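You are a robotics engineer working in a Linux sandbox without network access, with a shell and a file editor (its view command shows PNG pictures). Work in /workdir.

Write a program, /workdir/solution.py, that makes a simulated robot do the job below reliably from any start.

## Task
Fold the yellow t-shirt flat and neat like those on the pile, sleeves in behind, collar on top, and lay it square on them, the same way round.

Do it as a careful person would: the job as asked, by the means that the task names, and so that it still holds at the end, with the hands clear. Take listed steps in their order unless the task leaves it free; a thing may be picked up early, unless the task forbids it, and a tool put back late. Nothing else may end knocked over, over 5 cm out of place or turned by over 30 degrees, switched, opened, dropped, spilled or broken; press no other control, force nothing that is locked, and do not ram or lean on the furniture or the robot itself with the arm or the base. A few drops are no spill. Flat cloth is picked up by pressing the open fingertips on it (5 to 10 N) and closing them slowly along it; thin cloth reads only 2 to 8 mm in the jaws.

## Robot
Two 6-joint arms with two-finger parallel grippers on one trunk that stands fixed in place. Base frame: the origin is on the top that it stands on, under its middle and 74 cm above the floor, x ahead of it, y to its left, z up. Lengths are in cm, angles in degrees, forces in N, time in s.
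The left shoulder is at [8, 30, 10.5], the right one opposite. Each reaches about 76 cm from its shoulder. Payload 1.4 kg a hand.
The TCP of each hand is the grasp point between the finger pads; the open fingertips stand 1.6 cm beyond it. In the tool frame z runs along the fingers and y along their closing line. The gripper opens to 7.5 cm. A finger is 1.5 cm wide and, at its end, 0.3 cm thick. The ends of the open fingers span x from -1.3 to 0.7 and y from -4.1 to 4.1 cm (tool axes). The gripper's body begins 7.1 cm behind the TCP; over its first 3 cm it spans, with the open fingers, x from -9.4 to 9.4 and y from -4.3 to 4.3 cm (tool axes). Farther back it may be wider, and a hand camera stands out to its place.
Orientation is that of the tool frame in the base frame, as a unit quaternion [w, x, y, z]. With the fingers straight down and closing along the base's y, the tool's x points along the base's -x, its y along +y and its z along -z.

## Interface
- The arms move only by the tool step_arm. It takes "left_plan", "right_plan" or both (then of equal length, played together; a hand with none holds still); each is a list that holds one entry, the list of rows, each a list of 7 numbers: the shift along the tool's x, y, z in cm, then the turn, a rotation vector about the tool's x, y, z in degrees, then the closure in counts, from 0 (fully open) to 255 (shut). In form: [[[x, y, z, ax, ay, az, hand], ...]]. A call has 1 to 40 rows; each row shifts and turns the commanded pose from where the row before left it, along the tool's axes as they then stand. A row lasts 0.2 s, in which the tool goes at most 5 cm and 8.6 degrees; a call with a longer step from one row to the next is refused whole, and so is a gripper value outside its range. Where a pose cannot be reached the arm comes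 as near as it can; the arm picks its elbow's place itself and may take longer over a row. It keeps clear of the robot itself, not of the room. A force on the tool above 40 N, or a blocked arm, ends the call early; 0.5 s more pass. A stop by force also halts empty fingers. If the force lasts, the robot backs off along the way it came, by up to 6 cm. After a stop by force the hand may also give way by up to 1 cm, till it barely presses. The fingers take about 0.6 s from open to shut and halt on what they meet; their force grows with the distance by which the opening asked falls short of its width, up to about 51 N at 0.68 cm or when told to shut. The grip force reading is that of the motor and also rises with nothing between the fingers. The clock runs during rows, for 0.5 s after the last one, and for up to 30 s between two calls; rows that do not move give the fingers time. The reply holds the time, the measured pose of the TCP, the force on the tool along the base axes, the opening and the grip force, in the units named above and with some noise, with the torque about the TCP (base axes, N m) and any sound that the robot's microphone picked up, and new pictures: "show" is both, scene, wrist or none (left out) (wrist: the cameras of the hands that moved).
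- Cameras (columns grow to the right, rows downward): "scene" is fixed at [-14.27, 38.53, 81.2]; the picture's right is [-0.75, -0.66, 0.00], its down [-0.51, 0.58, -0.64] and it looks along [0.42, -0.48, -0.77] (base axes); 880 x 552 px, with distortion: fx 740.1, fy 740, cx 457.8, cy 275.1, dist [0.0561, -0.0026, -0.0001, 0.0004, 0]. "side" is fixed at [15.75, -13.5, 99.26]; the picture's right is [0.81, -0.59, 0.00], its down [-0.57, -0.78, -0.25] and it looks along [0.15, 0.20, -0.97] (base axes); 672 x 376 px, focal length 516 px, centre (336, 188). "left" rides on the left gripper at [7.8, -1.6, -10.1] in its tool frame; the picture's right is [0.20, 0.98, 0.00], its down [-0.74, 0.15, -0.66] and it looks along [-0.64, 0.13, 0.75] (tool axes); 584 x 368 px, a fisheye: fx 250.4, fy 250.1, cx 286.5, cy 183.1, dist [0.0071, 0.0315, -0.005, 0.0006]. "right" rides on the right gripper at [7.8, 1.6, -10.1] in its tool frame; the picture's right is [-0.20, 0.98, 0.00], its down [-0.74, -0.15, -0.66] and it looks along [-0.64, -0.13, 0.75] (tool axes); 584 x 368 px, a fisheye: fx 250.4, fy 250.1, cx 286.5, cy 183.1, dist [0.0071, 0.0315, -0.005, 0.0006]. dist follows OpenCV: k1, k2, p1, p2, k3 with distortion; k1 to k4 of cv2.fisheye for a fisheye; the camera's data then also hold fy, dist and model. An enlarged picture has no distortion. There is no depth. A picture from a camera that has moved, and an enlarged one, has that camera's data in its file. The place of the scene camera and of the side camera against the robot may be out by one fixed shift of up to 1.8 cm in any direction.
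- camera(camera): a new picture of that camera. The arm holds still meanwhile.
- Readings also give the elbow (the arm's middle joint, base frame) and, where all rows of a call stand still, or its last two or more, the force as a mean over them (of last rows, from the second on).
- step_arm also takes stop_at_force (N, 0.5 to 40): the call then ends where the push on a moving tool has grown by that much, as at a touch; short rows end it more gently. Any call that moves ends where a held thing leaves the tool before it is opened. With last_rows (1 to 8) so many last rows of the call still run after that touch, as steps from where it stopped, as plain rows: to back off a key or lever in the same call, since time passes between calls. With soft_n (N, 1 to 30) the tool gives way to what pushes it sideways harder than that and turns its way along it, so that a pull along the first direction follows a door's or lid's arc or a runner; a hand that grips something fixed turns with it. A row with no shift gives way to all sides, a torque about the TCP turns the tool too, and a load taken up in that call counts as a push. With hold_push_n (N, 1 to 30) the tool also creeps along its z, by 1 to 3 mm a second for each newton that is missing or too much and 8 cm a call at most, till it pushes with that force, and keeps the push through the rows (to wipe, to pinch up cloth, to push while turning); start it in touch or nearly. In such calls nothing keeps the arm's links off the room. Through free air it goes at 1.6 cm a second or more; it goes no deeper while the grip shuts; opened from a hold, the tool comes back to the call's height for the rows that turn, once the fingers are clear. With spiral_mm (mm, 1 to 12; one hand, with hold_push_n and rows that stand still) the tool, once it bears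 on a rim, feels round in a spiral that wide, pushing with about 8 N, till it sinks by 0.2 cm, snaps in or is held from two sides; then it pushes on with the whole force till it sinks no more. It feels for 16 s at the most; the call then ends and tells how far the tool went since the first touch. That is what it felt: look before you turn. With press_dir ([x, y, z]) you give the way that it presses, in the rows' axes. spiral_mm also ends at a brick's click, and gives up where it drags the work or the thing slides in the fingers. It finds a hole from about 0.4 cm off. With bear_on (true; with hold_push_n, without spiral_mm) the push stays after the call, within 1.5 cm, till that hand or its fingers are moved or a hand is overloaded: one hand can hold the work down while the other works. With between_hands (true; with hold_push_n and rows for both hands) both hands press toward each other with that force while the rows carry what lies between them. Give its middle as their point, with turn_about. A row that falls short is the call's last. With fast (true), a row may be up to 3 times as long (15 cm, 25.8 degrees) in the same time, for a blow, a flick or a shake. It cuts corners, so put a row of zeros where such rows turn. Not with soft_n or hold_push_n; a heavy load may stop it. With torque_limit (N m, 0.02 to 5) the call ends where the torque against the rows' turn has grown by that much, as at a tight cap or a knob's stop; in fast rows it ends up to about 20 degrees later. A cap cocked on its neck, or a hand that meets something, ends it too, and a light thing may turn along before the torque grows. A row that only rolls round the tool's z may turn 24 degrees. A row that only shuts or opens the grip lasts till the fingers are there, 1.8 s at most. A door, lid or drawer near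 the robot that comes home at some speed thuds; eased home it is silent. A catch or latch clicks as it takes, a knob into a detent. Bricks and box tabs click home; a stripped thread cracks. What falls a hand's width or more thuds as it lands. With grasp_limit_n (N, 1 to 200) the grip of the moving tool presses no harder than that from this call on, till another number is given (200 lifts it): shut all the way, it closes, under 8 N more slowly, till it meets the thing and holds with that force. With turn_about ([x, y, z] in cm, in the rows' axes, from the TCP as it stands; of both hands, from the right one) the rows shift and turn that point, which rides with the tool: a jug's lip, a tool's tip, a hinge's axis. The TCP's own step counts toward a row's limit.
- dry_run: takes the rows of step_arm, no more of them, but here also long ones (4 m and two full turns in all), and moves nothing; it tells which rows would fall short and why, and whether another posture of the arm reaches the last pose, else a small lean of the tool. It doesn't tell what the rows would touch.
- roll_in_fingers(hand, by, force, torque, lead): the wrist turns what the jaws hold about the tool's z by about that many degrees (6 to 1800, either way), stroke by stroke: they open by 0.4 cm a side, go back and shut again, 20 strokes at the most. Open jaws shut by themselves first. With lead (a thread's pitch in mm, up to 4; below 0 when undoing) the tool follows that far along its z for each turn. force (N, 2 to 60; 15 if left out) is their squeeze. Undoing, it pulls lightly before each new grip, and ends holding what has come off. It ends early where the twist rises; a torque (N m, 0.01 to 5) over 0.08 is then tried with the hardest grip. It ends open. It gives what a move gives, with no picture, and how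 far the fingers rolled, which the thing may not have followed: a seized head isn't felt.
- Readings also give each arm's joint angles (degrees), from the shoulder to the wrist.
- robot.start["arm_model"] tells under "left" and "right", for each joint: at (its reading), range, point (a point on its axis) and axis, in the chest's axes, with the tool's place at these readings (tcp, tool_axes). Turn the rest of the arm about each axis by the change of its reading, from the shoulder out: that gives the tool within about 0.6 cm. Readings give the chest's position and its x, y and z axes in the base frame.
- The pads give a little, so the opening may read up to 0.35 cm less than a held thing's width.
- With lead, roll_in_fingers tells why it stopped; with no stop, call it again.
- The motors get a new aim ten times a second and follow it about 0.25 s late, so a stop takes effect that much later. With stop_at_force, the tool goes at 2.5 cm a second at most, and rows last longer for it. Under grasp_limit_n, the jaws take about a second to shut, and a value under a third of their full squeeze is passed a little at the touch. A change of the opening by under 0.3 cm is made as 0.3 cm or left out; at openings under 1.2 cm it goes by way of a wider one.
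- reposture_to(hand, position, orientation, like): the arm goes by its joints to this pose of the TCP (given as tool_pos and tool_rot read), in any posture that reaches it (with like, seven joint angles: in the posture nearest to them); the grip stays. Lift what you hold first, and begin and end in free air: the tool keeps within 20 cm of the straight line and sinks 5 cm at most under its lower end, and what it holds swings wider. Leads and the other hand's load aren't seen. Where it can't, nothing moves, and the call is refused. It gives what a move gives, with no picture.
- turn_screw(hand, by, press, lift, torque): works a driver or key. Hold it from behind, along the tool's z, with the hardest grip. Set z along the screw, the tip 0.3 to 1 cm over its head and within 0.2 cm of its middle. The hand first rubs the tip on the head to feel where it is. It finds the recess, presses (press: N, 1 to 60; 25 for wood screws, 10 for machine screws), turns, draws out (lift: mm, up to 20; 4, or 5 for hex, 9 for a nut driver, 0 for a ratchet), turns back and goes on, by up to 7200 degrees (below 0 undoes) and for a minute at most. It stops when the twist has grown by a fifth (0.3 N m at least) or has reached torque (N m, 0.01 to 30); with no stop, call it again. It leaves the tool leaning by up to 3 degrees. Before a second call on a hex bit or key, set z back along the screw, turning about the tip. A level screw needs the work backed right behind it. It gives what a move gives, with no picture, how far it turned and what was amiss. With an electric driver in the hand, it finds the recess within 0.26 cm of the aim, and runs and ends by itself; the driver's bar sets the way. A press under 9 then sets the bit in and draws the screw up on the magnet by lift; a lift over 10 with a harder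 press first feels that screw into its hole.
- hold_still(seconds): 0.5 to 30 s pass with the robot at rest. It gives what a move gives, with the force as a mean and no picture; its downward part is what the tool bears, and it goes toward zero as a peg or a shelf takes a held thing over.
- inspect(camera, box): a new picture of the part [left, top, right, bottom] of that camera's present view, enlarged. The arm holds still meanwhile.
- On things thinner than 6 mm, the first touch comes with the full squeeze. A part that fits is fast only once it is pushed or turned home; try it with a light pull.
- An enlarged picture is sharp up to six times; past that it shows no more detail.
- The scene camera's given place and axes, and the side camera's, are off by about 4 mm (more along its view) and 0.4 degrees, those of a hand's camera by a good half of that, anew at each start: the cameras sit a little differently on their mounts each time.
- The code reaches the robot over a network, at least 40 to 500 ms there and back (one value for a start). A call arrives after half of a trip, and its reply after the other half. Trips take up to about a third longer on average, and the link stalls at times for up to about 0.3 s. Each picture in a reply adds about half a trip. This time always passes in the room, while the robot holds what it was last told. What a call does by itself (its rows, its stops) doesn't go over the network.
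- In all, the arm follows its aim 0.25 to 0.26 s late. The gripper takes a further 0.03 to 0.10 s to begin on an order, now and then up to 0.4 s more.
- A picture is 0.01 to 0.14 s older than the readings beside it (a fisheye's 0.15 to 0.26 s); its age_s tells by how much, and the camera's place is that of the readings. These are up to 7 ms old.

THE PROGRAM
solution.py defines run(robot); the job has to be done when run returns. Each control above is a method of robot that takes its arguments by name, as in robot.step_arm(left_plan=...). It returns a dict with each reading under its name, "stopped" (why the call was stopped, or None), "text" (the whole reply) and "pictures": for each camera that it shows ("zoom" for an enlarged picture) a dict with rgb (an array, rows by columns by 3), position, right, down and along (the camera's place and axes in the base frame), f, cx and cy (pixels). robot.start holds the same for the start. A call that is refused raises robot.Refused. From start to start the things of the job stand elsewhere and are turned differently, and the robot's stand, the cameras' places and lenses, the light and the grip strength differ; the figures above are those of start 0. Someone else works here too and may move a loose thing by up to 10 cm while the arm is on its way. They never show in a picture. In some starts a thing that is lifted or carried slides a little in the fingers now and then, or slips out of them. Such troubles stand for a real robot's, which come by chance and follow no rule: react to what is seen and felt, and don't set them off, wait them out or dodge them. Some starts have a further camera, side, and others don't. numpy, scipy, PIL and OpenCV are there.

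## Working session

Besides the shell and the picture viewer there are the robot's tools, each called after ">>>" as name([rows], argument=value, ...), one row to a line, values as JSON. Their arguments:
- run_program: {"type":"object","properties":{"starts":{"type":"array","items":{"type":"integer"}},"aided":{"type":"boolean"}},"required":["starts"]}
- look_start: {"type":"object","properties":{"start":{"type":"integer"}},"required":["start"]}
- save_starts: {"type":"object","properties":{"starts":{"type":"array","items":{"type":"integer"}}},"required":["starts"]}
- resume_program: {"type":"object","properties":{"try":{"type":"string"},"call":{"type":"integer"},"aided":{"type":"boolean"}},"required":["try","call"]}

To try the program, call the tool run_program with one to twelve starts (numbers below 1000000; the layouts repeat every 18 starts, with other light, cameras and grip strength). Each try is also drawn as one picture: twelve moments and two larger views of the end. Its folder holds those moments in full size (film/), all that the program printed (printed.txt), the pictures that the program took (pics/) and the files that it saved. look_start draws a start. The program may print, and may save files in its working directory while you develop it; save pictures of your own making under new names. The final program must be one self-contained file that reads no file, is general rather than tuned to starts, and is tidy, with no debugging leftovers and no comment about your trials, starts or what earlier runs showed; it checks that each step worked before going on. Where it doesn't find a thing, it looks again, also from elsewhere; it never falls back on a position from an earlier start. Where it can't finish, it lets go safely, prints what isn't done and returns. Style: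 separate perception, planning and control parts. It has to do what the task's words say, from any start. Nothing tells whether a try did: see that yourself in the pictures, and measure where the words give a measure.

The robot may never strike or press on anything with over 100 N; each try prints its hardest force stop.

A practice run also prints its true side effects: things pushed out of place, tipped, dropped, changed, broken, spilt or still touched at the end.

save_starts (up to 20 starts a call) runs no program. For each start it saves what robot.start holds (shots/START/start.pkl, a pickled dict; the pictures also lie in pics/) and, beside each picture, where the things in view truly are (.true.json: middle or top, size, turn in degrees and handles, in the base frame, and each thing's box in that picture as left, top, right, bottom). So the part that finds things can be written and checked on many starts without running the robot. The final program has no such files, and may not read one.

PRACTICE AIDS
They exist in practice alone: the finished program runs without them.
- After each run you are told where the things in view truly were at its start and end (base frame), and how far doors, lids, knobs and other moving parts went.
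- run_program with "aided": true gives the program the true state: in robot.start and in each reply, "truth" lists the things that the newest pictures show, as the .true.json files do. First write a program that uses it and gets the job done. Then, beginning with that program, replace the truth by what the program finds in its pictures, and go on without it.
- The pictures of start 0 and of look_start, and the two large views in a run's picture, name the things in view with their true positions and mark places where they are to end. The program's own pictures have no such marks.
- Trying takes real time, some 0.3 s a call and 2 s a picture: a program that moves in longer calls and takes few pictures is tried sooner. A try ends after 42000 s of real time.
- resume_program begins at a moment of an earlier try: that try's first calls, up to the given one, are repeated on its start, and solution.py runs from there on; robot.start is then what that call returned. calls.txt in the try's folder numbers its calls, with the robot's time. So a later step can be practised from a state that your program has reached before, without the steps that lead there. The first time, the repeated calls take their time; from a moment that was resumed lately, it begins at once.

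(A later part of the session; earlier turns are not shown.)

```bash
cd /workdir && cat src/d_control.py | head -520
```

```text
# ======================================================================================
# Control
# ======================================================================================

ROW_SECONDS = 0.2
BOTH_LAYERS = 0.265  # The least opening of a hand that has pinched up front and back of the shirt.


class Interrupted(Exception):
    """A motion ended early or a grip failed; the step has to be planned anew."""


class FellShort(Interrupted):
    """An arm could not follow its rows all the way."""


class Unfinished(Exception):
    """The job cannot be finished."""


class Arms:
    """Turns legs into rows for step_arm and keeps track of what was commanded."""

    def __init__(self, robot):
        self.robot, self.reading = robot, robot.start
        chest = np.array(robot.start["chest position"])
        self.chains = {hand: Chain(hand, robot.start["arm_model"][hand], chest) for hand in HANDS}
        self.sent, self.aim, self.astray, self.reach = {}, {}, set(), np.inf
        for hand in HANDS:
            self._adopt(hand)

    def rot(self, hand):
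        return matrix_of(self.reading[hand + "_tool_rot"])

    def tip(self, hand):
        return self.reading[hand + "_tool_pos"] + self.rot(hand) @ TIP_IN_TOOL

    def width(self, hand):
        return self.reading[hand + "_width"]

    def holds(self, hand):
        return self.aim[hand].gap == 0 and 0.08 < self.width(hand) < 3.5

    def balls(self):
        return np.concatenate([np.c_[chain.balls(self.tip(hand), self.rot(hand)), chain.radii]
                               for hand, chain in self.chains.items()])

    def _adopt(self, hand):
        """Takes the measured pose as the commanded one, much as the robot does after a stop."""
        self.sent[hand] = np.array(self.reading[hand + "_tool_pos"]), self.rot(hand)
        self.aim[hand] = aim_at(self.chains[hand], self.tip(hand), self.rot(hand), self.width(hand) if self.width(hand) > 2.5 else 0.0)

    def realign(self, hand):
        """In free air: makes the robot's command for a hand that was stopped the same again as the one kept here."""
        pos, rot = self.sent[hand]
        try:
            self.reading = self.robot.reposture_to(hand=hand, position=pos.tolist(), like=list(self.reading[hand + "_joint angles"]),
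                                                   orientation=np.roll(Rotation.from_matrix(rot).as_quat(), 1).tolist())
            self.astray.discard(hand)
            log("NOTE realigned", hand, self.tip(hand) - self.aim[hand].pos)  # dev
        except self.robot.Refused:
            self._adopt(hand)

    def _between(self, hand, leg, shares):
        return between(self.chains[hand], self.aim[hand].vector(), leg.aims.get(hand, self.aim[hand]).vector(), shares, leg.swing)

    def _row(self, hand, aim, rot):
        pos, before = self.sent[hand]
        spin = Rotation.from_matrix(before.T @ rot).as_rotvec(degrees=True)
        spin *= min(1.0, 25.0 / max(length(spin), 1e-9))
        rot = before @ Rotation.from_rotvec(spin, degrees=True).as_matrix()
        self.sent[hand] = aim[:3] - rot @ TIP_IN_TOOL, rot
        shift = before.T @ (self.sent[hand][0] - pos)
        return [round(float(v), 4) for v in (*shift, *spin)] + [int(np.clip(round(255 * (1 - aim[6] / FULL_GAP)), 0, 255))]

    def _rows(self, leg, hands):
        probe = np.linspace(0, 1, 17)
        rows_needed = np.full(len(probe) - 1, leg.seconds / ROW_SECONDS / (len(probe) - 1))
        for hand in hands:
            aims = self._between(hand, leg, probe)
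            rots = Rotation.from_matrix(orient(self.chains[hand], aims)[0])
            spin = np.degrees((rots[:-1].inv() * rots[1:]).magnitude()) / 20
            travel = length(np.diff(aims[:, :3], axis=0)) / (leg.speed * ROW_SECONDS)
            rows_needed = np.maximum(rows_needed, np.maximum(spin, travel))
        total = np.r_[0, np.cumsum(rows_needed)]
        shares = np.interp(np.linspace(0, total[-1], int(np.ceil(total[-1] - 1e-6)) + 1)[1:], total, probe)
        rows = {}
        for hand in hands:
            chain, aims = self.chains[hand], self._between(hand, leg, shares)
            rots = orient(chain, aims)[0]
            foremost = np.nan_to_num(chain.balls(aims[:, :3], rots)[..., 0] + chain.radii).max(1)
            if foremost.max() > self.reach + 0.5: log("NOTE held back", foremost.max() - self.reach - 0.5)  # dev
            aims[:, 0] -= np.maximum(foremost - self.reach - 0.5, 0)
            rows[hand] = [self._row(hand, aim, rot) for aim, rot in zip(aims, rots)]
            self.aim[hand] = leg.aims.get(hand, self.aim[hand])
        return rows

    def move(self, *legs):
        hands = [hand for hand in HANDS if any(hand in leg.aims for leg in legs)]
        parts = [self._rows(leg, hands) for leg in legs]
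        rows = {hand: [row for part in parts for row in part[hand]] for hand in hands}
        for first in range(0, len(rows[hands[0]]), 40):
            plans = {hand + "_plan": [rows[hand][first:first + 40]] for hand in hands}
            steps = np.array(list(plans.values()))
            fast = bool(length(steps[..., :3]).max() > 4.95 or length(steps[..., 3:6]).max() > 8.5)
            t0, s0 = time.time(), self.reading["time"]  # dev
            try:
                self.reading = self.robot.step_arm(fast=fast, **plans)
            except self.robot.Refused as refusal:
                self.reading = {**self.reading, "stopped": f"refused: {refusal}"}
            log(f"t={self.reading['time']} rows {steps.shape[2]} sim {self.reading['time']-s0:.1f} real {time.time()-t0:.0f}", self.reading["stopped"] or "", *[l for l in self.reading["text"].split("\n") if not l.startswith(("left_", "right_", "chest", "time")) and "joints allow" not in l])  # dev
            for h in hands: log("   ", h, "aim", self.aim[h].vector(), "err", self.tip(h) - self.aim[h].pos, "w", self.width(h), "F", self.reading[h + "_wrist_force"])  # dev
            log_truth(self.reading)  # dev
            stop = self.reading["stopped"]
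            if stop or "out of reach" in self.reading["text"]:
                self.astray.update(hands)
                for hand in hands:
                    self._adopt(hand)
                raise Interrupted(stop) if stop and "near the robot's body" not in stop else FellShort("a pose was out of reach")


class Eyes:
    """Takes pictures. Plan views come from the fixed cameras, the steepest first."""

    def __init__(self, robot, arms):
        self.robot, self.arms = robot, arms
        views = {name: View(picture) for name, picture in robot.start["pictures"].items() if name not in HANDS}
        self.shifts = {name: camera_shift(views[name]) for name in sorted(views, key=lambda name: views[name].axes[2, 2])}
        self.on_hands = {hand: self.view(hand).moved(arms.tip(hand), arms.rot(hand).T, 0.0) for hand in HANDS}

    def view(self, camera):
        reply = self.robot.camera(camera=camera)
        log_truth(reply); log_picture(camera, reply)  # dev
        view = View(reply["pictures"][camera], self.shifts.get(camera, 0.0))
        if camera in HANDS:
            view.block(self.arms.tip(camera) + (SHUT_FINGERS - TIP_IN_TOOL) @ self.arms.rot(camera).T)
        return view

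    def plan(self, z):
        return PlanView([self.view(camera) for camera in self.shifts], self.arms.balls(), z)


class Moves:
    """The motions that the job is made of."""

    def __init__(self, arms, eyes, postures):
        self.arms, self.eyes, self.postures = arms, eyes, postures
        self.released = []

    def _releasing(self, hands, drift=(0.0, 0.0)):
        """Legs that open the hands and raise them, drifting off the cloth and, if they are close together, apart."""
        line = (self.arms.aim["left"].pos - self.arms.aim["right"].pos)[:2]
        apart = 0.6 * unit(line) * (length(line) < 22)

        def shifted(times, up):
            return {hand: aim.to(aim.pos + times * at_height(drift + SIDE[hand] * apart, 0.6) + up * UP, gap=max(aim.gap, 3.5))
                    for hand, aim in self.arms.aim.items() if hand in hands}

        return [Leg(shifted(1, 0), seconds=0.4), Leg(shifted(2, 1)), Leg(self.postures.near(shifted(2, 6)), 30)]

    def travel(self, aims, before=(), after=()):
        """Takes the empty hands through free air to the aims, with other legs before and after; tries again where they fall short."""
        for _ in range(3):
            starts = dict(self.arms.aim)
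            for leg in before:
                starts.update(leg.aims)
            try:
                return self.arms.move(*before, *self.postures.route(starts, aims), *after)
            except FellShort:
                before = self._releasing(aims)
        raise Interrupted("a hand does not get where it should")

    def rest(self, hands=HANDS, before=(), place=(31.0, 42.0, 14.0)):
        """Takes the hands aside, out of the cameras' way."""
        aims = {hand: Aim(np.array(place) * [1, SIDE[hand], 1], SIDE[hand] * -10.0, gap=4.5) for hand in hands}
        if before or any(length(self.arms.aim[hand].vector() - aims[hand].vector()) > 0 for hand in hands):
            self.travel(aims, before)
        for hand in hands:
            if hand in self.arms.astray or length(self.arms.tip(hand) - aims[hand].pos) > 2.2:
                self.arms.realign(hand)

    def look_from(self, aims):
        (hand,) = aims
        self.travel(aims, after=[Leg(aims, seconds=0.4)])
        return self.eyes.view(hand)

    def _check_grip(self, hands):
        if not all(self.arms.holds(hand) for hand in hands):
            raise Interrupted("a hand holds no cloth")

    def _track(self, frame, outline, part, shift):
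        """The shirt's frame as it lies now, judged by a part of its rim that should have moved by about this shift."""
        plan = self.eyes.plan(outline.z)
        if on_grid(grown(plan.seen, -1.5), outline.rim[part] + shift).sum() * RIM_STEP < 25:
            log("NOTE blind")  # dev
            return Frame(frame.origin + shift, frame.angle)
        now = find_shirt(plan, self.postures.site.table)
        found = now and follow(frame, outline, part, now, shift)
        keep(plan, now, text="track " + (f"{found.origin - frame.origin} {found.angle - frame.angle:.1f} for {shift}" if found else "lost"))  # dev
        if not found:
            raise Interrupted("the shirt has been moved")
        return found

    def _approach(self, aims, clear):
        """Brings the open hands just above the aims."""
        high = {hand: aim.raised(clear) for hand, aim in aims.items()}
        self.travel(self.postures.splayed(high)[1] if len(high) == 2 else high,
                    after=[Leg({hand: aim.raised(2.5) for hand, aim in aims.items()}, 25)])

    def _pinch(self, aims, clear=7.0):
        """Presses the open fingertips on the cloth, closes them along it and lifts it a little."""
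        self._approach(aims, clear)
        down = {hand: self.postures.pressing(hand, aim) for hand, aim in aims.items()}
        shut = {hand: aim.to(gap=0.0) for hand, aim in down.items()}
        try:
            self.arms.move(Leg(down, seconds=0.8), Leg(down), Leg(shut), Leg(shut),
                           Leg({hand: aim.raised(3.0, gap=0.0) for hand, aim in aims.items()}, seconds=0.4))
        except Interrupted as stop:
            for hand in aims:
                if hand in str(stop) and "force" in str(stop):
                    self.postures.ease[hand] = min(self.postures.ease[hand] + 0.4, 0.8)
            raise
        self._check_grip(aims)

    def _let_go(self, hands, drift=(0.0, 0.0)):
        self.released = [self.arms.aim[hand].pos[:2] for hand in hands]
        self.rest(hands, self._releasing(hands, drift))

    def drag_out(self, aims):
        """Lets the shirt hang from one hand and lays it down at full length."""
        self._pinch(aims, 12.0)
        (hand,) = aims
        side, chain, site = SIDE[hand], self.arms.chains[hand], self.postures.site

        def at(y, z):
            place = np.array([site.centre[0] - 3, y, z])
            return {hand: Aim(place, chain.bearing(place))}

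        start, end = np.clip([-side * 19, side * 23], site.lane[0] + 2, site.lane[1] - 2)
        self.arms.move(Leg(at(0.5 * aims[hand].pos[1], 35)), Leg(at(start, 57)), Leg(at(start, 50)), Leg(at(start, 57)),
                       Leg(at(end - side * 8, 18), 35), Leg(at(end, 3), 35))
        self._check_grip(aims)
        self._let_go(aims)

    def _stretch(self, aims, taut):
        """Takes the shirt in both hands, lifts it and, unless it lay taut between them, moves them apart until it pulls.

        Returns a function that gives the aims of the hands, so far apart, at any x and z."""
        self._pinch(aims)
        if taut and min(map(self.arms.width, HANDS)) < BOTH_LAYERS:
            raise Interrupted("a hand holds only one layer")
        line = aims["left"].pos - aims["right"].pos
        turn = wrapped(90 - angle_of(line))
        yaws = {hand: aim.yaw + turn for hand, aim in aims.items()}
        swing = at_height(turned(line[:2], 0.2 * turn) - line[:2], 0.0) / 2
        lifted = {hand: aim.to(aim.pos + 12 * UP + SIDE[hand] * (swing - unit(line)), gap=0.0) for hand, aim in aims.items()}
        span, spare = length(line) - 2, -3.0 if taut else 3.0
        legs = [Leg(self.postures.near(lifted)), Leg(self.postures.abreast(span, spare, yaws, 33, 41))]
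        while True:
            span += 5
            self.arms.move(*legs, Leg(self.postures.abreast(span, spare, yaws, 33, 41)))
            self._check_grip(HANDS)
            reached, legs = self.arms.tip("left")[1] - self.arms.tip("right")[1], []
            if span - reached > 3 or span > 54:
                return partial(self.postures.abreast, reached - 0.3 * (span - reached), spare, yaws)
            if taut:
                return partial(self.postures.abreast, span, spare, yaws)

    def spread(self, aims, taut=False):
        """Shakes the shirt out between both hands and draws it over the table's edge toward the robot."""
        hands_at, site = self._stretch(aims, taut), self.postures.site
        out = min(site.front + 7.5, site.reach - 2.5)
        path = 2 * [(33, 33, 45), (33, 42, 45)] + [(out, 38, 35), (out, 31, 25), (out - 22, 15, 30), (19, 4, 25), (15, 1.5, 15)]
        self.arms.move(*(Leg(hands_at(x, z), speed) for x, z, speed in path))
        self._check_grip(HANDS)
        self._let_go(HANDS, (-0.8, 0.0))

    def flip(self, flip, outline, frame):
        """Takes an edge of the shirt in both hands and lays it over."""
        self._pinch(flip.aims)
        *arc, opened, beyond = flip.course(self.postures, self._track(frame, outline, flip.still, flip.drag()))[1]
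        self.arms.move(*(Leg(stop, 13) for stop in arc))
        self._check_grip(HANDS)
        self.rest(before=[Leg(opened, 10, 0.4), Leg(beyond, 10), Leg(self.postures.near({hand: aim.raised(7.0) for hand, aim in beyond.items()}), 30)])

    def shove(self, starts, ends):
        """Slides the shirt along by pressing the open fingertips of one or both hands on it."""
        self._approach({hand: aim.raised(3.5) for hand, aim in starts.items()}, 7.0)
        turn = max(abs(end.yaw - starts[hand].yaw) for hand, end in ends.items())
        self.arms.move(Leg(starts, seconds=1.0))
        goals = {hand: self.arms.tip(hand) + end.pos - starts[hand].pos for hand, end in ends.items()}
        self.arms.move(Leg(ends, 12, max(turn / 50, 0.6)))
        ends = {hand: end.to(end.pos + at_height(np.clip(goals[hand] - self.arms.tip(hand), -3, 3), 0.0)) for hand, end in ends.items()}
        self.arms.move(Leg(ends, 6, 0.4), *(Leg({hand: end.to(goals[hand] + up * UP) for hand, end in ends.items()}, 20) for up in (1.0, 7.0)))

    def _feel_for_table(self, hand, aim):
        """Lowers the hand by little steps, and returns how far above this aim it meets the table."""
        for up in np.arange(1.4, -2.0, -0.6):
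            self.arms.move(Leg({hand: aim.raised(up)}, 2.5))
            if self.arms.tip(hand)[2] - self.arms.aim[hand].pos[2] > 1.3:
                break
        return self.arms.tip(hand)[2] - aim.pos[2]

    def turn_over(self, turnover, packet, trim):
        """Takes the packet by all the layers of its outer side and turns it over onto the pile. Returns where that now stands."""
        hand, (outside, inside, shut) = turnover.hand, turnover.scoop(packet)
        self.travel({hand: outside.raised(8.0)}, after=[Leg({hand: outside.raised(3.0)}, 12)])
        log("NOTE packet", [*packet.origin, packet.angle, packet.length, packet.width, turnover.way]); peek(self, hand, "before")  # dev
        up = self._feel_for_table(hand, outside) + 0.2
        log("NOTE z0", up)  # dev
        self.arms.move(Leg({hand: outside.raised(up)}, 4), Leg({hand: inside.raised(up)}, 6), Leg({hand: inside.raised(up)}),
                       Leg({hand: shut}, seconds=0.8), Leg({hand: shut}))
        self._check_grip([hand])
        peek(self, hand, "shut")  # dev
        arc = partial(turnover.arc, packet, up=max(up - 0.2, 0))
        for aims in arc(trim)[1:3]:
            while len(aims) > 5: self.arms.move(*(Leg({hand: aim}, 11) for aim in aims[:2])); peek(self, hand, "stands"); aims = aims[2:]  # dev
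            while len(aims) > 3 or len(aims) == 3 and aims[-1].pos[2] > 9: self.arms.move(*(Leg({hand: aim}, 11) for aim in aims[:2])); peek(self, hand, "stands"); aims = aims[2:]  # dev
            self.arms.move(*(Leg({hand: aim}, 11) for aim in aims))
            self._check_grip([hand])
            peek(self, hand, "stands" if aims[-1].pos[2] > 9 else "down")  # dev
        slide = turnover.way * pile_slide(PlanView([self.eyes.view(hand)], [], PILE_RIM_HEIGHT), turnover.pile, turnover.way)
        log("NOTE slide", slide)  # dev
        *_, lay, leave = arc(trim + [0, slide])
        self.arms.move(Leg({hand: lay[-1].raised(0.3 * abs(slide))}, 6), *(Leg({hand: aim}, 11, 0.6) for aim in leave))
        self.released = []
        return Frame(turnover.pile.place([0, slide]), turnover.pile.angle)

    def stroke(self, stops):
        self.travel(stops[0], after=[Leg(stop, 14) for stop in stops[1:]])

    def put_down(self):
        """After a mishap: lays whatever hangs in the hands in the middle of the table, and clears them."""
        released = self.released
        for _ in range(3):
            try:
                held = [hand for hand in HANDS if self.arms.holds(hand) and self.arms.tip(hand)[2] > 7]
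                idle = [hand for hand in HANDS if hand not in held]
                if idle:
                    self._let_go(idle)
                    self.released = released
                if held:
                    centre = self.postures.site.centre
                    aims = {hand: Aim(at_height(centre + [-2, SIDE[hand] * 14], 4.0), SIDE[hand] * -20.0) for hand in held}
                    high = {hand: aim.to(at_height(aim.pos, max(self.arms.tip(hand)[2], 25.0))) for hand, aim in aims.items()}
                    self.arms.move(*self.postures.route(self.arms.aim, high), Leg(aims, 30))
                    self._let_go(held)
                return
            except Interrupted:
                continue


class Job:
    """The steps of the job. Each looks first, acts only if the shirt lies as it should, and returns the next step."""

    MOST_STEPS = 100
    MOST_WEAR = 15  # Spreading shifts the shirt's front and back against each other, until it hangs from one hand again.

    def __init__(self, robot):
        self.arms = Arms(robot)
        self.eyes = Eyes(robot, self.arms)
        self.edges = find_table(self.eyes.plan(0.0))
        self.postures = Postures(self.arms.chains, Site(self.edges))
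        self.moves = Moves(self.arms, self.eyes, self.postures)
        self.rng = np.random.default_rng(0)
        self.pile = self.lookout = self.correction = self.direction = self.packet = self.turnover = None
        self.trim = np.zeros(2)
        self.steps_left = self.MOST_STEPS
        self.repeats = self.misses = self.stalls = self.wear = self.restarts = 0

    def work(self):
        step = self.survey
        step = first_step(self) or step  # dev
        while step:
            if self.steps_left == 0:
                raise Unfinished("the shirt did not come to lie neatly on the pile")
            self.steps_left -= 1
            log("STEP", step.__name__, self.arms.reading["time"]); check_cap(self, step)  # dev
            try:
                following, self.misses = step(), 0
            except Interrupted:
                log("TROUBLE", sys.exc_info()[1])  # dev
                self.moves.put_down()
                following, self.misses = step, self.misses + 1
            step, self.repeats = following, self.repeats + 1 if following == step else 0

    def _note_pile(self, frame):
        self.pile = Slab(frame.origin, frame.angle)
        self.postures.site = Site(self.edges, self.pile)
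        self.arms.reach = self.postures.site.reach

    def _sight_pile(self, guess):
        """Looks for the pile with the hands' cameras, first at a rough placing of it, till one has it in full view."""
        sweep = [Frame(self.arms.chains[hand].foot + 17 * heading(SIDE[hand] * bearing), SIDE[hand] * bearing)
                 for bearing in (55, 15, 100, -30) for hand in HANDS]
        tries = 0
        while guess or sweep:
            guess = guess or sweep.pop(0)
            self.lookout = self.postures.lookout(self.eyes.on_hands, Slab(guess.origin, guess.angle))
            view = self.moves.look_from(self.lookout)
            plan = PlanView([view], [], PILE_RIM_HEIGHT)
            found = find_pile(plan)
            if found: keep_pile(plan, found)  # dev
            if found and found.fit.mean() > 0.4 and on_grid(plan.seen, found.place(FOLDED.points)).mean() > 0.95 - 0.1 * tries:
                return view, found
            guess, tries = (found, tries + 1) if tries < 3 else (None, 0)
        raise Unfinished("the pile was not found")

    def _locate_pile(self, guess):
        """Notes where the pile lies for the fingers, and how the view of it from the lookout has to be corrected."""
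        view, found = self._sight_pile(guess)
        self._note_pile(found)
        for _ in range(2):
            guess = self.pile
            plan = PlanView([self.moves.look_from(self.postures.close_look(guess, PILE_RIM_HEIGHT))], [], PILE_RIM_HEIGHT)
            self._note_pile(relocate(guess, pile_outline(plan)) or guess)
            keep_pile(plan, self.pile)  # dev
            if length(self.pile.middle() - guess.middle()) < 2:
                break
        self.correction = camera_error(view, self.pile)
        log("NOTE correction", self.correction)  # dev
        self.moves.rest()

    def _find_shirt(self, z):
        """The shirt's outline. Where the fixed cameras show too little of it, the hands' cameras look too."""
        site, plan = self.postures.site, self.eyes.plan(z)
        outline = find_shirt(plan, site.table)
        places = [self.pile.middle(), site.centre, site.centre + [-5, 35], site.centre - [5, 35]]
        while places and (outline is None or outline.sure.mean() < 0.6):
            if outline:
                places.sort(key=lambda place: length(outline.rim[~outline.sure] - place).mean())
            plan.add(self.moves.look_from(self.postures.lookout(self.eyes.on_hands, self.pile.moved(places.pop(0), 90.0))), [])
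            self.moves.rest()
            outline = find_shirt(plan, site.table)
        if outline is None or outline.sure.sum() < 20:
            raise Unfinished("the yellow shirt was not found on the table")
        self.plan = plan  # dev
        return outline

    def _sight_packet(self, guess):
        """The packet, located in the same way as the pile, if it lies near this guess; else None."""
        for _ in range(2):
            plan = PlanView([self.moves.look_from(self.postures.close_look(guess, PACKET_RIM_HEIGHT))], [], PACKET_RIM_HEIGHT)
            found = relocate(guess, find_shirt(plan, guess.outside(GRID) < 10))
            keep(plan, find_shirt(plan, guess.outside(GRID) < 10), slab=found, text="close", also=guess, box=around(np.clip(guess.middle(), (-1, -66), (46, 66)))); local_truth()  # dev
            if found is None or length(found.middle() - guess.middle()) < 3:
                break
            guess = found
        return found

    def _passes(self, flaw):
        """Whether to go on with work of this flaw. The demand eases with each new beginning, and ends when no other is possible."""
        log("NOTE flaw", round(float(flaw), 2))  # dev
        return flaw <= (1 + 0.15 * self.restarts if self.steps_left > 14 else 3)

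    def _begin_anew(self):
        self.restarts, self.wear = self.restarts + 1, np.inf
        self.moves.rest()
        return self.open_up

    def _drag_out(self, aims):
        self.moves.drag_out(aims)
        self.stalls = self.wear = 0

    def _shove(self, stages, staying=None):
        """Slides the shirt on the table by the hands' aims before and after, if there are any. Tells whether that was done."""
        if not stages or self.repeats > 5:
            return False
        self.moves.shove(*({hand: self.postures.pressing(hand, aim) for hand, aim in aims.items()} for aims in stages))
        self.direction += np.mean([end.yaw - stages[0][hand].yaw for hand, end in stages[1].items()])
        if staying not in stages[0]:
            self.moves.rest(list(stages[0]))
        return True

    def survey(self):
        """Finds the table's edges and the pile."""
        self.moves.rest()
        self.edges = find_table(self.eyes.plan(0.0))
        self._locate_pile(find_pile(self.eyes.plan(PILE_RIM_HEIGHT))
                          or find_pile(PlanView([self.eyes.view(hand) for hand in HANDS], [], PILE_RIM_HEIGHT)))
        log("site", self.postures.site.front, self.postures.site.lane, self.pile)  # dev
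        return self.open_up

    def open_up(self):
        """One move toward a shirt that lies open. The last one lays it face down, with its near side folded onto its back."""
        outline = self._find_shirt(0.4)
        site, match, depth = self.postures.site, recognise(outline), min(3.0 + self.misses, 5.0)
        note = f" {match and round(match.score)} A{area_of(outline.mask):.0f} P{area_of(outline.printed):.0f} w{self.wear} t{self.arms.reading['time']:.0f}"  # dev
        line = open_fold_line(outline, match, site) if match and self.misses < 3 and self.wear < self.MOST_WEAR + 4 else None
        aims = line is not None and self.postures.share(line_grasps(line, depth))
        if aims:
            keep(self.plan, outline, match, line_grasps(line, depth), "fold" + note)  # dev
            across = (aims["left"].pos - aims["right"].pos)[:2]
            flap_ahead = (line[0] - match.place(OPEN.middle)) @ turned(across, -90) > 0
            self.moves.spread(aims, taut=True)
            self.direction, self.stalls, self.wear = 90.0 * np.sign(across @ heading(match.angle)), 0, self.wear + 2
            return self.fold_far_side if flap_ahead and print_area(outline, match) > 2.5 else self.open_up
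        self.stalls, choices = self.stalls + 1 if match else 0, []
        if self.wear >= self.MOST_WEAR:
            self.moves.released = []
        if match:
            pick = sleeve_grasps if self.wear >= self.MOST_WEAR else side_grasps if self.stalls % 3 else shoulder_grasps
            choices = pick(outline, match, site, depth)
        tag = pick.__name__[:-7] if choices else "corner"  # dev
        choices += corner_grasps(outline, site, self.moves.released, depth, self.rng)
        possible = list(itertools.islice(filter(None, map(self.postures.share, choices)), max(self.misses, 1)))
        aims = possible[-1] if possible else plan_fetch(self.postures, outline, self.pile)
        if not aims:
            raise Unfinished("the yellow shirt lies out of reach")
        keep(self.plan, outline, match, [Grasp(a.pos[:2], a.yaw + 90, a.gap) for a in aims.values()], tag + note)  # dev
        if len(aims) == 2:
            self.moves.spread(aims)
            self.wear += 3 if match else 1
        else:
            self._drag_out(aims)
        return self.open_up

    def fold_far_side(self):
        """Folds the far side and sleeve onto the shirt's back, which leaves a strip."""
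```

```bash
cd /workdir && sed -n 520,620p src/d_control.py
```

```text
        """Folds the far side and sleeve onto the shirt's back, which leaves a strip."""
        outline = self._find_shirt(0.4)
        match = recognise(outline)
        keep(self.plan, outline, match, text="first")  # dev
        if not match or abs(wrapped(match.angle - self.direction)) > 30 or print_area(outline, match) > 2.5:
            return self.open_up
        if not self._passes(near_side_flaw(outline, match)):
            return self.open_up
        goal = place_for_side_flip(match, self.postures.site)
        log("NOTE tip", match.place(np.array(SLEEVE_TIP) * [1, far_side(match)]), match.angle, goal)  # dev
        if goal:
            return self.fold_far_side if self._shove(plan_slide(self.postures, match, goal, 6.0)) else self.open_up
        flip = self.misses < 3 and self._passes(far_side_flaw(match)) and plan_side_flip(self.postures, outline, match)
        if not flip:
            return self.open_up
        self.moves.flip(flip, outline, match)
        return self.fold_hem

    def fold_hem(self):
        """Folds the strip's hem onto its shoulders, which leaves a packet."""
        outline = self._find_shirt(1.0)
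        strip = fit_slab(outline, self.direction)
        keep(self.plan, outline, slab=strip, text="strip")  # dev
        if self.misses > 3 or not self._passes(strip.flaw(SHIRT_LENGTH)):
            return self._begin_anew()
        flip = plan_hem_flip(self.postures, outline, strip)
        if flip:
            self.moves.flip(flip, outline, strip)
            return self.check_packet
        goal = place_for_hem_flip(self.postures, outline, strip)
        return self.fold_hem if self._shove(goal and plan_slide(self.postures, strip, goal, 4.0)) else self._begin_anew()

    def check_packet(self):
        """Checks the packet's shape, and looks at the pile again, since it may have been moved."""
        self.moves.rest()
        outline = self._find_shirt(PACKET_RIM_HEIGHT)
        self.packet = fit_slab(outline, self.direction)
        keep(self.plan, outline, slab=self.packet, text="packet")  # dev
        if self.pile.outside(self.packet.middle()) < 0:
            return self.check_pile
        if not self._passes(self.packet.flaw(PACKET_LENGTH)) or print_area(outline, self.packet) > 20:
            return self._begin_anew()
        self._locate_pile(self.pile)
        self.turnover = plan_turnover(self.postures, self.pile)
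        if self.turnover is None:
            raise Unfinished("the shirt is folded, but there is no room beside the pile to turn it onto it")
        log("NOTE turnover", (self.turnover.roll, self.turnover.slant, self.turnover.skew, self.turnover.offset))  # dev
        return self.carry

    def carry(self):
        """Slides the packet beside the pile, turns it face up and lays it on the pile."""
        packet = self.packet if self.repeats == 0 else self.misses < 3 and self._sight_packet(self.packet)
        if not packet:
            return self.check_packet
        berth, self.packet, self.direction = self.turnover.berth(packet), packet, packet.angle
        log("NOTE berth", berth.local(packet.middle()) - [packet.length / 2, 0], wrapped(packet.angle - berth.angle))  # dev
        if self.repeats and berth.distance(packet) < 1.4 + 0.3 * self.repeats:
            self._note_pile(self.moves.turn_over(self.turnover, packet, self.trim))
            return self.check_pile
        self.packet, stages = plan_carry(self.postures, packet, berth)
        return self.carry if self._shove(stages, self.turnover.hand) else self._begin_anew()

    def check_pile(self):
        """Smooths the shirt on the pile, checks that it lies neat and square, and takes it off again if not. None ends the job."""
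        view = self.moves.look_from(self.lookout).corrected(self.correction)
        plan = PlanView([view], [], PILE_HEIGHT + PACKET_RIM_HEIGHT)
        outline = find_shirt(plan, self.pile.outside(GRID) < 16, folded=True)
        if outline is None:
            return self._begin_anew()
        self._note_pile(moved_pile(PlanView([view], [], PILE_RIM_HEIGHT), self.pile) or self.pile)
        laid = fit_slab(outline, self.pile.angle)
        creases = find_creases(plan, outline, laid)
        flaw = laid_flaw(plan, outline, creases, laid, self.pile)
        keep_laid(plan, outline, laid, self.pile); log("NOTE edges", self.pile.edge_errors(outline.rim), "creases", area_of(creases), "flaw", round(flaw, 2)); peek(self.moves, *self.lookout, "laid")  # dev
        strokes = self.pile.distance(laid) < 5 and plan_strokes(self.postures, creases, self.repeats)
        if strokes:
            self.moves.stroke(strokes)
            return self.check_pile
        flaw = max(flaw, forced())  # dev
        if flaw <= 1:
            return None
        aims = self.steps_left > 14 and plan_fetch(self.postures, outline, self.pile)
        if not aims:
            raise Unfinished("the shirt lies on the pile, but not neat and square")
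        if self.misses == 0:
            self.trim -= 0.5 * np.clip(self.pile.local(laid.middle()) - FOLDED.middle, -3, 3)
        check_cap(self, self.open_up, 0)  # dev
        self._drag_out(aims)
        return self.open_up


def run(robot):
    cv2.setNumThreads(1)
    log_truth(robot.start)  # dev
    job = Job(robot)
    try:
        job.work()
    except Unfinished as reason:
        print(f"Not done: {reason}.")
        job.moves.put_down()
```

```bash
cd /workdir && sed -n 1,330p src/c_plan.py
```

```text
# ======================================================================================
# Planning
# ======================================================================================

REAR_LIMIT = -19.0
PACKET_LENGTH = 22.0  # The shirt is folded to this length; it grows a little as it is turned over.
SCOOP_DEPTH = 5.6
MOST_TURN = 90.0
MOST_CREASES = 11.0


@dataclass(frozen=True)
class Aim:
    """A hand's goal: fingertip place, turn about the vertical, lean of the fingers toward x and y, and opening."""
    pos: np.ndarray
    yaw: float = 0.0
    lean: tuple = (0.0, 0.0)
    gap: float = 0.0

    @staticmethod
    def of(vector):
        return Aim(vector[:3], vector[3], tuple(vector[4:6]), vector[6])

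    def vector(self):
        return np.r_[self.pos, self.yaw, self.lean, self.gap]

    def to(self, pos=None, **changes):
        return replace(self, pos=np.array(self.pos if pos is None else pos, float), **changes)

    def raised(self, by, **changes):
        return self.to(self.pos + by * UP, **changes)

    def carried(self, pivot, place, turn):
        """The shut hand, moved along with a point of the table plane to a new place and turned about it."""
        return Aim(place + at_height(turned(self.pos[:2] - pivot, turn), 0.0), self.yaw + turn, tuple(turned(self.lean, turn)))


@dataclass(frozen=True)
class Leg:
    """A stretch of motion to these aims; with swing it goes round the arms' feet instead of straight."""
    aims: dict
    speed: float = 45.0
    seconds: float = 0.2
    swing: bool = False


@dataclass(frozen=True)
class Grasp:
    """A pinch on the cloth: its middle, the direction of the closing line, and the opening to begin with."""
    point: np.ndarray
    closing: float
    gap: float


def leaning(lean):
    lean = np.radians(lean)
    axis = np.stack([lean[..., 1], -lean[..., 0], 0 * lean[..., 0]], -1)
    return Rotation.from_rotvec(axis.reshape(-1, 3)).as_matrix().reshape(axis.shape + (3,))


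def orientation(yaws, leans):
    return leaning(leans) @ Rotation.from_rotvec(yaws[:, None] * UP, degrees=True).as_matrix() @ FINGERS_DOWN


def orient(chain, aims, tilts=np.arange(0.0, 150.0, 1.5)):
    """Tool orientations for aim vectors, tilted outward as far as the arm's reach demands; the tilt is inf if none will do."""
    rots = leaning(unit(aims[:, :2] - chain.foot)[:, None] * tilts[:, None]) @ orientation(aims[:, 3], aims[:, 4:6])[:, None]
    slack = chain.slack(aims[:, None, :3], rots)
    best, rows = np.argmax(np.minimum(slack, 4.0) - 0.06 * tilts, axis=1), np.arange(len(aims))
    return rots[rows, best], np.where(slack[rows, best] > 1, tilts[best], np.inf)


def aim_at(chain, pos, rot, gap):
    """The aim with this fingertip place and tool orientation."""
    lean = unit(rot[:2, 2]) * np.degrees(np.arccos(np.clip(-rot[2, 2], -1, 1)))
    yaw = angle_of((leaning(lean).T @ rot @ FINGERS_DOWN)[:2, 0])
    return Aim(pos, chain.bearing(pos) + wrapped(yaw - chain.bearing(pos)), tuple(lean), gap)


def between(chain, start, end, shares, swing):
    """Aim vectors at these shares of the way, which runs straight or, with swing, round the arm's foot."""
    aims = start + shares[:, None] * (end - start)
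    if swing:
        ends = np.array([start[:2], end[:2]])
        radius = np.interp(shares, (0, 1), length(ends - chain.foot))
        aims[:, :2] = chain.foot + radius[:, None] * heading(np.interp(shares, (0, 1), chain.bearing(ends)))
    return aims


def nearer_hand(place):
    return "left" if place[1] > 0 else "right"


def off_the_foot(chain, place, radius):
    """The place, moved forward if need be to lie this far from the arm's foot."""
    least = chain.foot[0] + np.sqrt(max(radius ** 2 - (place[1] - chain.foot[1]) ** 2, 0))
    return np.array([least, *place[1:]]) if length(place[:2] - chain.foot) < radius else place


class Site:
    """The table top, the part of it where the fingers can work, and the lane between its side edge and the pile.

    reach is how far ahead the arms may go: out over the front edge, unless the top is so deep that it may end at a wall."""

    def __init__(self, edges, pile=None):
        self.pile, (self.front, right, left) = pile, edges
        x, y = GRID[..., 0], GRID[..., 1]
        self.table = (x < self.front) & (y > right) & (y < left)
        self.taken = pile.outside(GRID) < 3.0 if pile else np.zeros_like(self.table)
        stand = (length(GRID[..., None, :] - POSTS[:, :2]) < POSTS[:, 3] + 6.5).any(-1)
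        self.free = grown(self.table & ~stand & ~self.taken, -0.75)
        others = y[self.taken & (x > PLATE_X[1])]
        self.lane = np.max(np.r_[others[others < 0] + 3, right, -32]), np.min(np.r_[others[others > 0] - 3, left, 32])
        self.reach = self.front + 12 if self.front < 52.4 else self.front - 3
        self.centre = np.array([min(self.front, 48.0) - 16, self.middle(46)])

    def middle(self, span):
        """The y nearest to straight ahead at which something this wide fits into the lane."""
        low, high = self.lane[0] + span / 2, self.lane[1] - span / 2
        return np.clip(0, low, high) if low < high else (low + high) / 2

    def open_side(self):
        """The sign of y, in the pile's frame, on its side toward the middle of the table."""
        return 1 if self.pile.local(self.centre)[1] > 0 else -1

    def has_room(self, packet):
        """Whether a packet can lie so, clear of pile and stand and with at most its corners beyond the table's edge."""
        rim = packet.place(packet.rim())
        return (self.pile.outside(rim).min() > 0.5 and rim[:, 0].max() < self.front + 4.5 and plate_gap(rim).min() > -0.8
                and (length(rim[:, None] - POSTS[:, :2]) > POSTS[:, 3] - 1.8).all() and packet.outside(POSTS).min() > 0)


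class Postures:
    """Picks turns and leans of the hands that the arms can take without meeting the stand or each other."""

    def __init__(self, chains, site):
        self.chains, self.site = chains, site
        self.ease = dict.fromkeys(HANDS, 0.0)

    def _judge(self, hand, aims, tilts, tight=False):
        """The cost of each aim vector (inf where it cannot be taken) and the arm's balls there; tight spares no room to the robot."""
        chain = self.chains[hand]
        rots, tilt = orient(chain, aims, tilts)
        balls = chain.balls(aims[:, :3], rots, aims[:, 6] if tight else FULL_GAP)
        inside = (balls[..., 0] - chain.radii > REAR_LIMIT) & (balls[..., 0] + chain.radii < self.site.reach)
        ground = 0.5 + (PILE_HEIGHT + 0.5) * on_grid(self.site.taken, np.nan_to_num(balls))
        inside[:, FINGER_BALLS:] &= (balls[..., 2] - chain.radii > ground)[:, FINGER_BALLS:]
        room, roll = chain.clearance(balls), abs(aims[:, 3] - chain.bearing(aims))
        cost = 0.3 * tilt + 6 * np.maximum(4 - room, 0) + 0.5 * np.maximum(roll - 95, 0)
        return np.where((room > (0.0 if tight else 1.5)) & (roll < 150) & inside.all(-1), cost, np.inf), balls

    def _gap(self, left, right):
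        radii = self.chains["left"].radii
        return (length(left[..., :, None, :] - right[..., None, :, :]) - radii - radii[:, None]).min((-2, -1))

    def strains(self, hand, aims, exact=False, tight=False):
        """The cost of each of these aims; with exact, no tilt for the sake of reach is allowed."""
        return self._judge(hand, np.array([aim.vector() for aim in aims]), np.arange(0.0, 1 if exact else 61, 3), tight)[0]

    def strain(self, hand, aims, exact=False):
        return self.strains(hand, aims, exact).max()

    def facing(self, hand, place, yaw):
        """This yaw, give or take full turns, as the wrist takes it at that place."""
        bearing = self.chains[hand].bearing(place)
        return bearing + wrapped(yaw - bearing)

    def pressing(self, hand, aim):
        """The aim, so far under the surface that the soft arm presses on it with a few newtons."""
        return aim.raised(self.ease[hand] - min(0.35 + (length(aim.pos[:2] - self.chains[hand].foot) / 35) ** 2, 2.0))

    def splayed(self, aims, twists=(0,)):
        """The cost and the aims of two hands, leant toward each other and twisted just so far that their bodies keep clear."""
        line, options = unit(aims["left"].pos - aims["right"].pos)[:2], {}
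        lean, twist = grid_of(np.arange(-12, 43, 3), twists).T
        for hand, aim in aims.items():
            rows = np.tile(aim.vector(), (len(lean), 1))
            rows[:, 3:6] += np.c_[twist, -SIDE[hand] * lean[:, None] * line]
            options[hand] = self._shortlist(hand, rows, 0.15 * abs(lean) + 0.003 * lean ** 2 + 0.5 * abs(twist), np.arange(0.0, 50, 3))
        cost, best = self._cheapest(options, 2.5)
        return cost, best or aims

    def _ways(self, hand, start, end):
        """The best few ways by one stop between two aim vectors: their costs, stops, and the arm's balls along them."""
        chain, shares, stops, detours = self.chains[hand], np.arange(1, 7) / 6, [], []
        for travelled, rolled, wider in itertools.product((0.5, 0.15, 0.85), (0.5, 0.0, 1.0), (0, 5, -5, 10, -10)):
            stop = between(chain, start, end, np.array([travelled]), True)[0]
            stop[:2] += wider * unit(stop[:2] - chain.foot)
            stop[2] = max(stop[2], min(max(start[2], end[2]), 13.0))
            stop[3:6] = start[3:6] + rolled * (end - start)[3:6]
            stops.append(stop)
            detours.append(abs(wider) + 10 * abs(travelled - 0.5) + 10 * abs(rolled - 0.5))
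        aims = np.array([[between(chain, start, stop, shares, True), between(chain, stop, end, shares, True)] for stop in stops])
        strain, balls = self._judge(hand, aims.reshape(-1, len(start)), np.arange(0.0, 120, 6))
        cost = np.minimum(strain, 150).reshape(len(stops), -1).sum(1) / 3 + detours
        order = np.argsort(cost)[:14]
        return cost[order], np.array(stops)[order], balls.reshape(len(stops), -1, *balls.shape[1:])[order]

    def route(self, starts, ends):
        """Two legs through free air from the aims of both hands to the new aims of one or both."""
        costs, stops, balls = zip(*(self._ways(hand, starts[hand].vector(), ends.get(hand, starts[hand]).vector()) for hand in HANDS))
        crowding = np.nan_to_num(np.maximum(2.5 - self._gap(balls[0][:, None], balls[1]), 0)).sum(-1)
        picks = np.unravel_index(np.argmin(costs[0][:, None] + costs[1] + 20 * crowding), crowding.shape)
        middle = {hand: Aim.of(rows[i]) for hand, rows, i in zip(HANDS, stops, picks) if hand in ends}
        return [Leg(middle, 60, swing=True), Leg(ends, 60, swing=True)]

    def _shortlist(self, hand, aims, cost, tilts):
        strain, balls = self._judge(hand, aims, tilts)
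        cost = cost + strain
        order = np.argsort(cost)[:min(150, np.isfinite(cost).sum())]
        return aims[order], cost[order], balls[order]

    def _cheapest(self, options, room=2.2):
        """The total cost and the aims of the best options that keep clear of each other; (inf, None) if there are none."""
        if any(len(cost) == 0 for _, cost, _ in options.values()):
            return np.inf, None
        picks = dict.fromkeys(options, 0)
        if len(options) == 2:
            (_, left_cost, left), (_, right_cost, right) = (options[hand] for hand in HANDS)
            best = np.inf
            for i in range(len(left)):
                if left_cost[i] + right_cost[0] >= best:
                    break
                clear = np.flatnonzero(self._gap(left[i], right) > room)
                if len(clear) and left_cost[i] + right_cost[clear[0]] < best:
                    best, picks = left_cost[i] + right_cost[clear[0]], {"left": i, "right": clear[0]}
            if best == np.inf:
                return np.inf, None
        return (sum(options[hand][1][i] for hand, i in picks.items()),
                {hand: Aim.of(options[hand][0][i]) for hand, i in picks.items()})

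    def for_pinch(self, grasps, turn=0.0, twist_cost=1.0):
        """Aims with both fingertips level on the table, leaving the wrists room to turn the cloth afterwards."""
        options = {}
        for hand, grasp in grasps.items():
            twist, lean = grid_of(np.arange(-180, 180, 10), np.arange(-45, 61, 7.5)).T
            yaw = self.facing(hand, grasp.point, grasp.closing - 90 + twist)
            aims = np.tile(Aim(at_height(grasp.point, 0.0), gap=grasp.gap).vector(), (len(yaw), 1))
            aims[:, 3], aims[:, 4:6] = yaw, heading(yaw) * lean[:, None]
            tips = np.array([grasp.point + side * (grasp.gap / 2 + 0.3) * heading(yaw + 90) for side in (1, -1)])
            cost = twist_cost * abs(wrapped(twist, 180)) + 0.3 * abs(lean) + 0.015 * lean ** 2 + sum(60 * ~on_grid(self.site.table, tip) for tip in tips)
            cost = np.where((on_grid(self.site.taken, tips) | (plate_gap(tips) < 2.0)).any(0), np.inf, cost)
            cost = cost + 0.1 * abs(yaw + turn + 20 * SIDE[hand])
            options[hand] = self._shortlist(hand, aims, cost, np.zeros(1))
        return self._cheapest(options, 5.0)

    def share(self, grasps):
        """Gives one or two grasps to the hands that take them best. Returns their aims, or None."""
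        results = []
        for hands in (HANDS, HANDS[::-1]):
            given = dict(zip(hands, grasps))
            turn = wrapped(90 - angle_of(given["left"].point - given["right"].point)) if len(given) == 2 else 0.0
            cost, aims = self.for_pinch(given, turn) if abs(turn) < 115 else (np.inf, None)
            results.append((cost + 0.5 * abs(turn) - 0.3 * sum(SIDE[h] * g.point[1] for h, g in given.items()), aims))
        return min(results, key=lambda result: result[0])[1]

    def near(self, wishes):
        """The free aims nearest to these; a place too near the stand is moved forward."""
        for forward in range(0, 12, 2):
            options = {}
            for hand, wish in wishes.items():
                change = grid_of(np.arange(-135, 136, 15), *2 * [np.arange(-30, 31, 15)])
                aims = np.tile(wish.vector(), (len(change), 1))
                aims[:, :3] = off_the_foot(self.chains[hand], wish.pos, 11.0 if wish.pos[2] < 5 else 14.0) + [forward, 0, 0]
                aims[:, 3:6] += change
                cost = abs(change[:, 0]) + 1.2 * length(change[:, 1:])
                options[hand] = self._shortlist(hand, aims, cost, np.arange(0.0, 150.0, 6.0))
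            aims = self._cheapest(options)[1]
            if aims:
                return aims
        return wishes

    def abreast(self, span, spare, yaws, x, z):
        """Both hands at this x and z, so far apart across the table, and with so much to spare in the lane."""
        middle = self.site.middle(span + spare)
        return self.near({hand: Aim(np.array([x, middle + SIDE[hand] * span / 2, z]), yaws[hand]) for hand in HANDS})

    def lookout(self, cameras, slab):
        """The aim from which the nearer hand's camera (a view in the tool's frame) best shows this slab from above."""
        hand = nearer_hand(slab.middle())
        camera = cameras[hand]
        poses = grid_of(self.chains[hand].bearing(slab.middle()) + np.arange(-105, 106, 15), *2 * [np.arange(-45, 46, 15)])
        rots = orientation(poses[:, 0], poses[:, 1:])
        offsets = grid_of(*2 * [np.arange(-12, 13, 4)])
        tips = at_height(slab.middle() + offsets[:, None], 45.0) - rots @ camera.pos
        rim = at_height(slab.place(FOLDED.middle + 1.4 * (FOLDED.points[::4] - FOLDED.middle)), PILE_HEIGHT + 1)
        shown = sampled(camera.clear, camera.project((rim - tips[..., None, :]) @ rots).reshape(len(offsets), -1, 2))
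        cost = 150 * (1 - shown.reshape(tips.shape[:2] + (-1,)).mean(-1)) + length(offsets)[:, None]
        offset, pose = np.unravel_index(np.argsort(cost, axis=None)[:8000], cost.shape)
        aims = np.c_[tips[offset, pose], poses[pose], np.zeros(len(pose))]
        return self._cheapest({hand: self._shortlist(hand, aims, cost[offset, pose], np.zeros(1))})[1] or self.near({hand: Aim.of(aims[0])})

    def close_look(self, slab, rim_height):
        """An aim low over a folded shirt, where errors of the arm's readings shift its camera and its fingertips alike."""
        hand, side = nearer_hand(self.site.pile.middle()), self.site.open_side()
        place = slab.middle() + 4.0 * heading(self.site.pile.angle + 90 * side)
        yaw = self.facing(hand, place, self.site.pile.angle - 90 * side)
        return self.near({hand: Aim(at_height(place, rim_height + 6.4), yaw, tuple(-10 * heading(yaw)))})


def edge_grasp(point, inward, depth):
    """A pinch across the rim, with the inner finger this far on the cloth."""
    gap = min(depth + 2.0, FULL_GAP)
    return Grasp(point + (depth - gap / 2) * inward, angle_of(inward), gap)


def usable_corners(outline, site):
    index, angle, inward = outline.corners()
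    index = index[on_grid(site.free, outline.rim[index] + 1.5 * inward[index])]
    return outline.rim[index], inward[index], angle[index]


def corner_grasps(outline, site, released, depth, rng):
    """Choices of one or two pinches on an unrecognised shirt, best first, given where the hands last let go of it.

    What hung lowest lies farthest from there, and is a true corner of the shirt."""
    points, inward, angle = usable_corners(outline, site)
    merit = rng.normal(0, 0.5, len(points)) - 0.04 * angle
    picks = []
    if len(points) and len(released) == 2:
        height = abs((points - released[0]) @ turned(unit(released[0] - released[1]), 90))
        apex = np.argmax(height + merit)
        ends = [np.argmax(merit - length(points - place)) for place in released]
        ends.sort(key=lambda i: rng.normal(0, 2) - length(points[i] - points[apex]))
        picks = [[apex, end] for end in ends if height[apex] > 9 and length(points[apex] - points[end]) > 22]
        merit += height
    elif len(points) and len(released) == 1:
        far = np.argmax(length(points - released[0]) + merit)
        near = np.argmax(length(points - points[far]) + merit)
```

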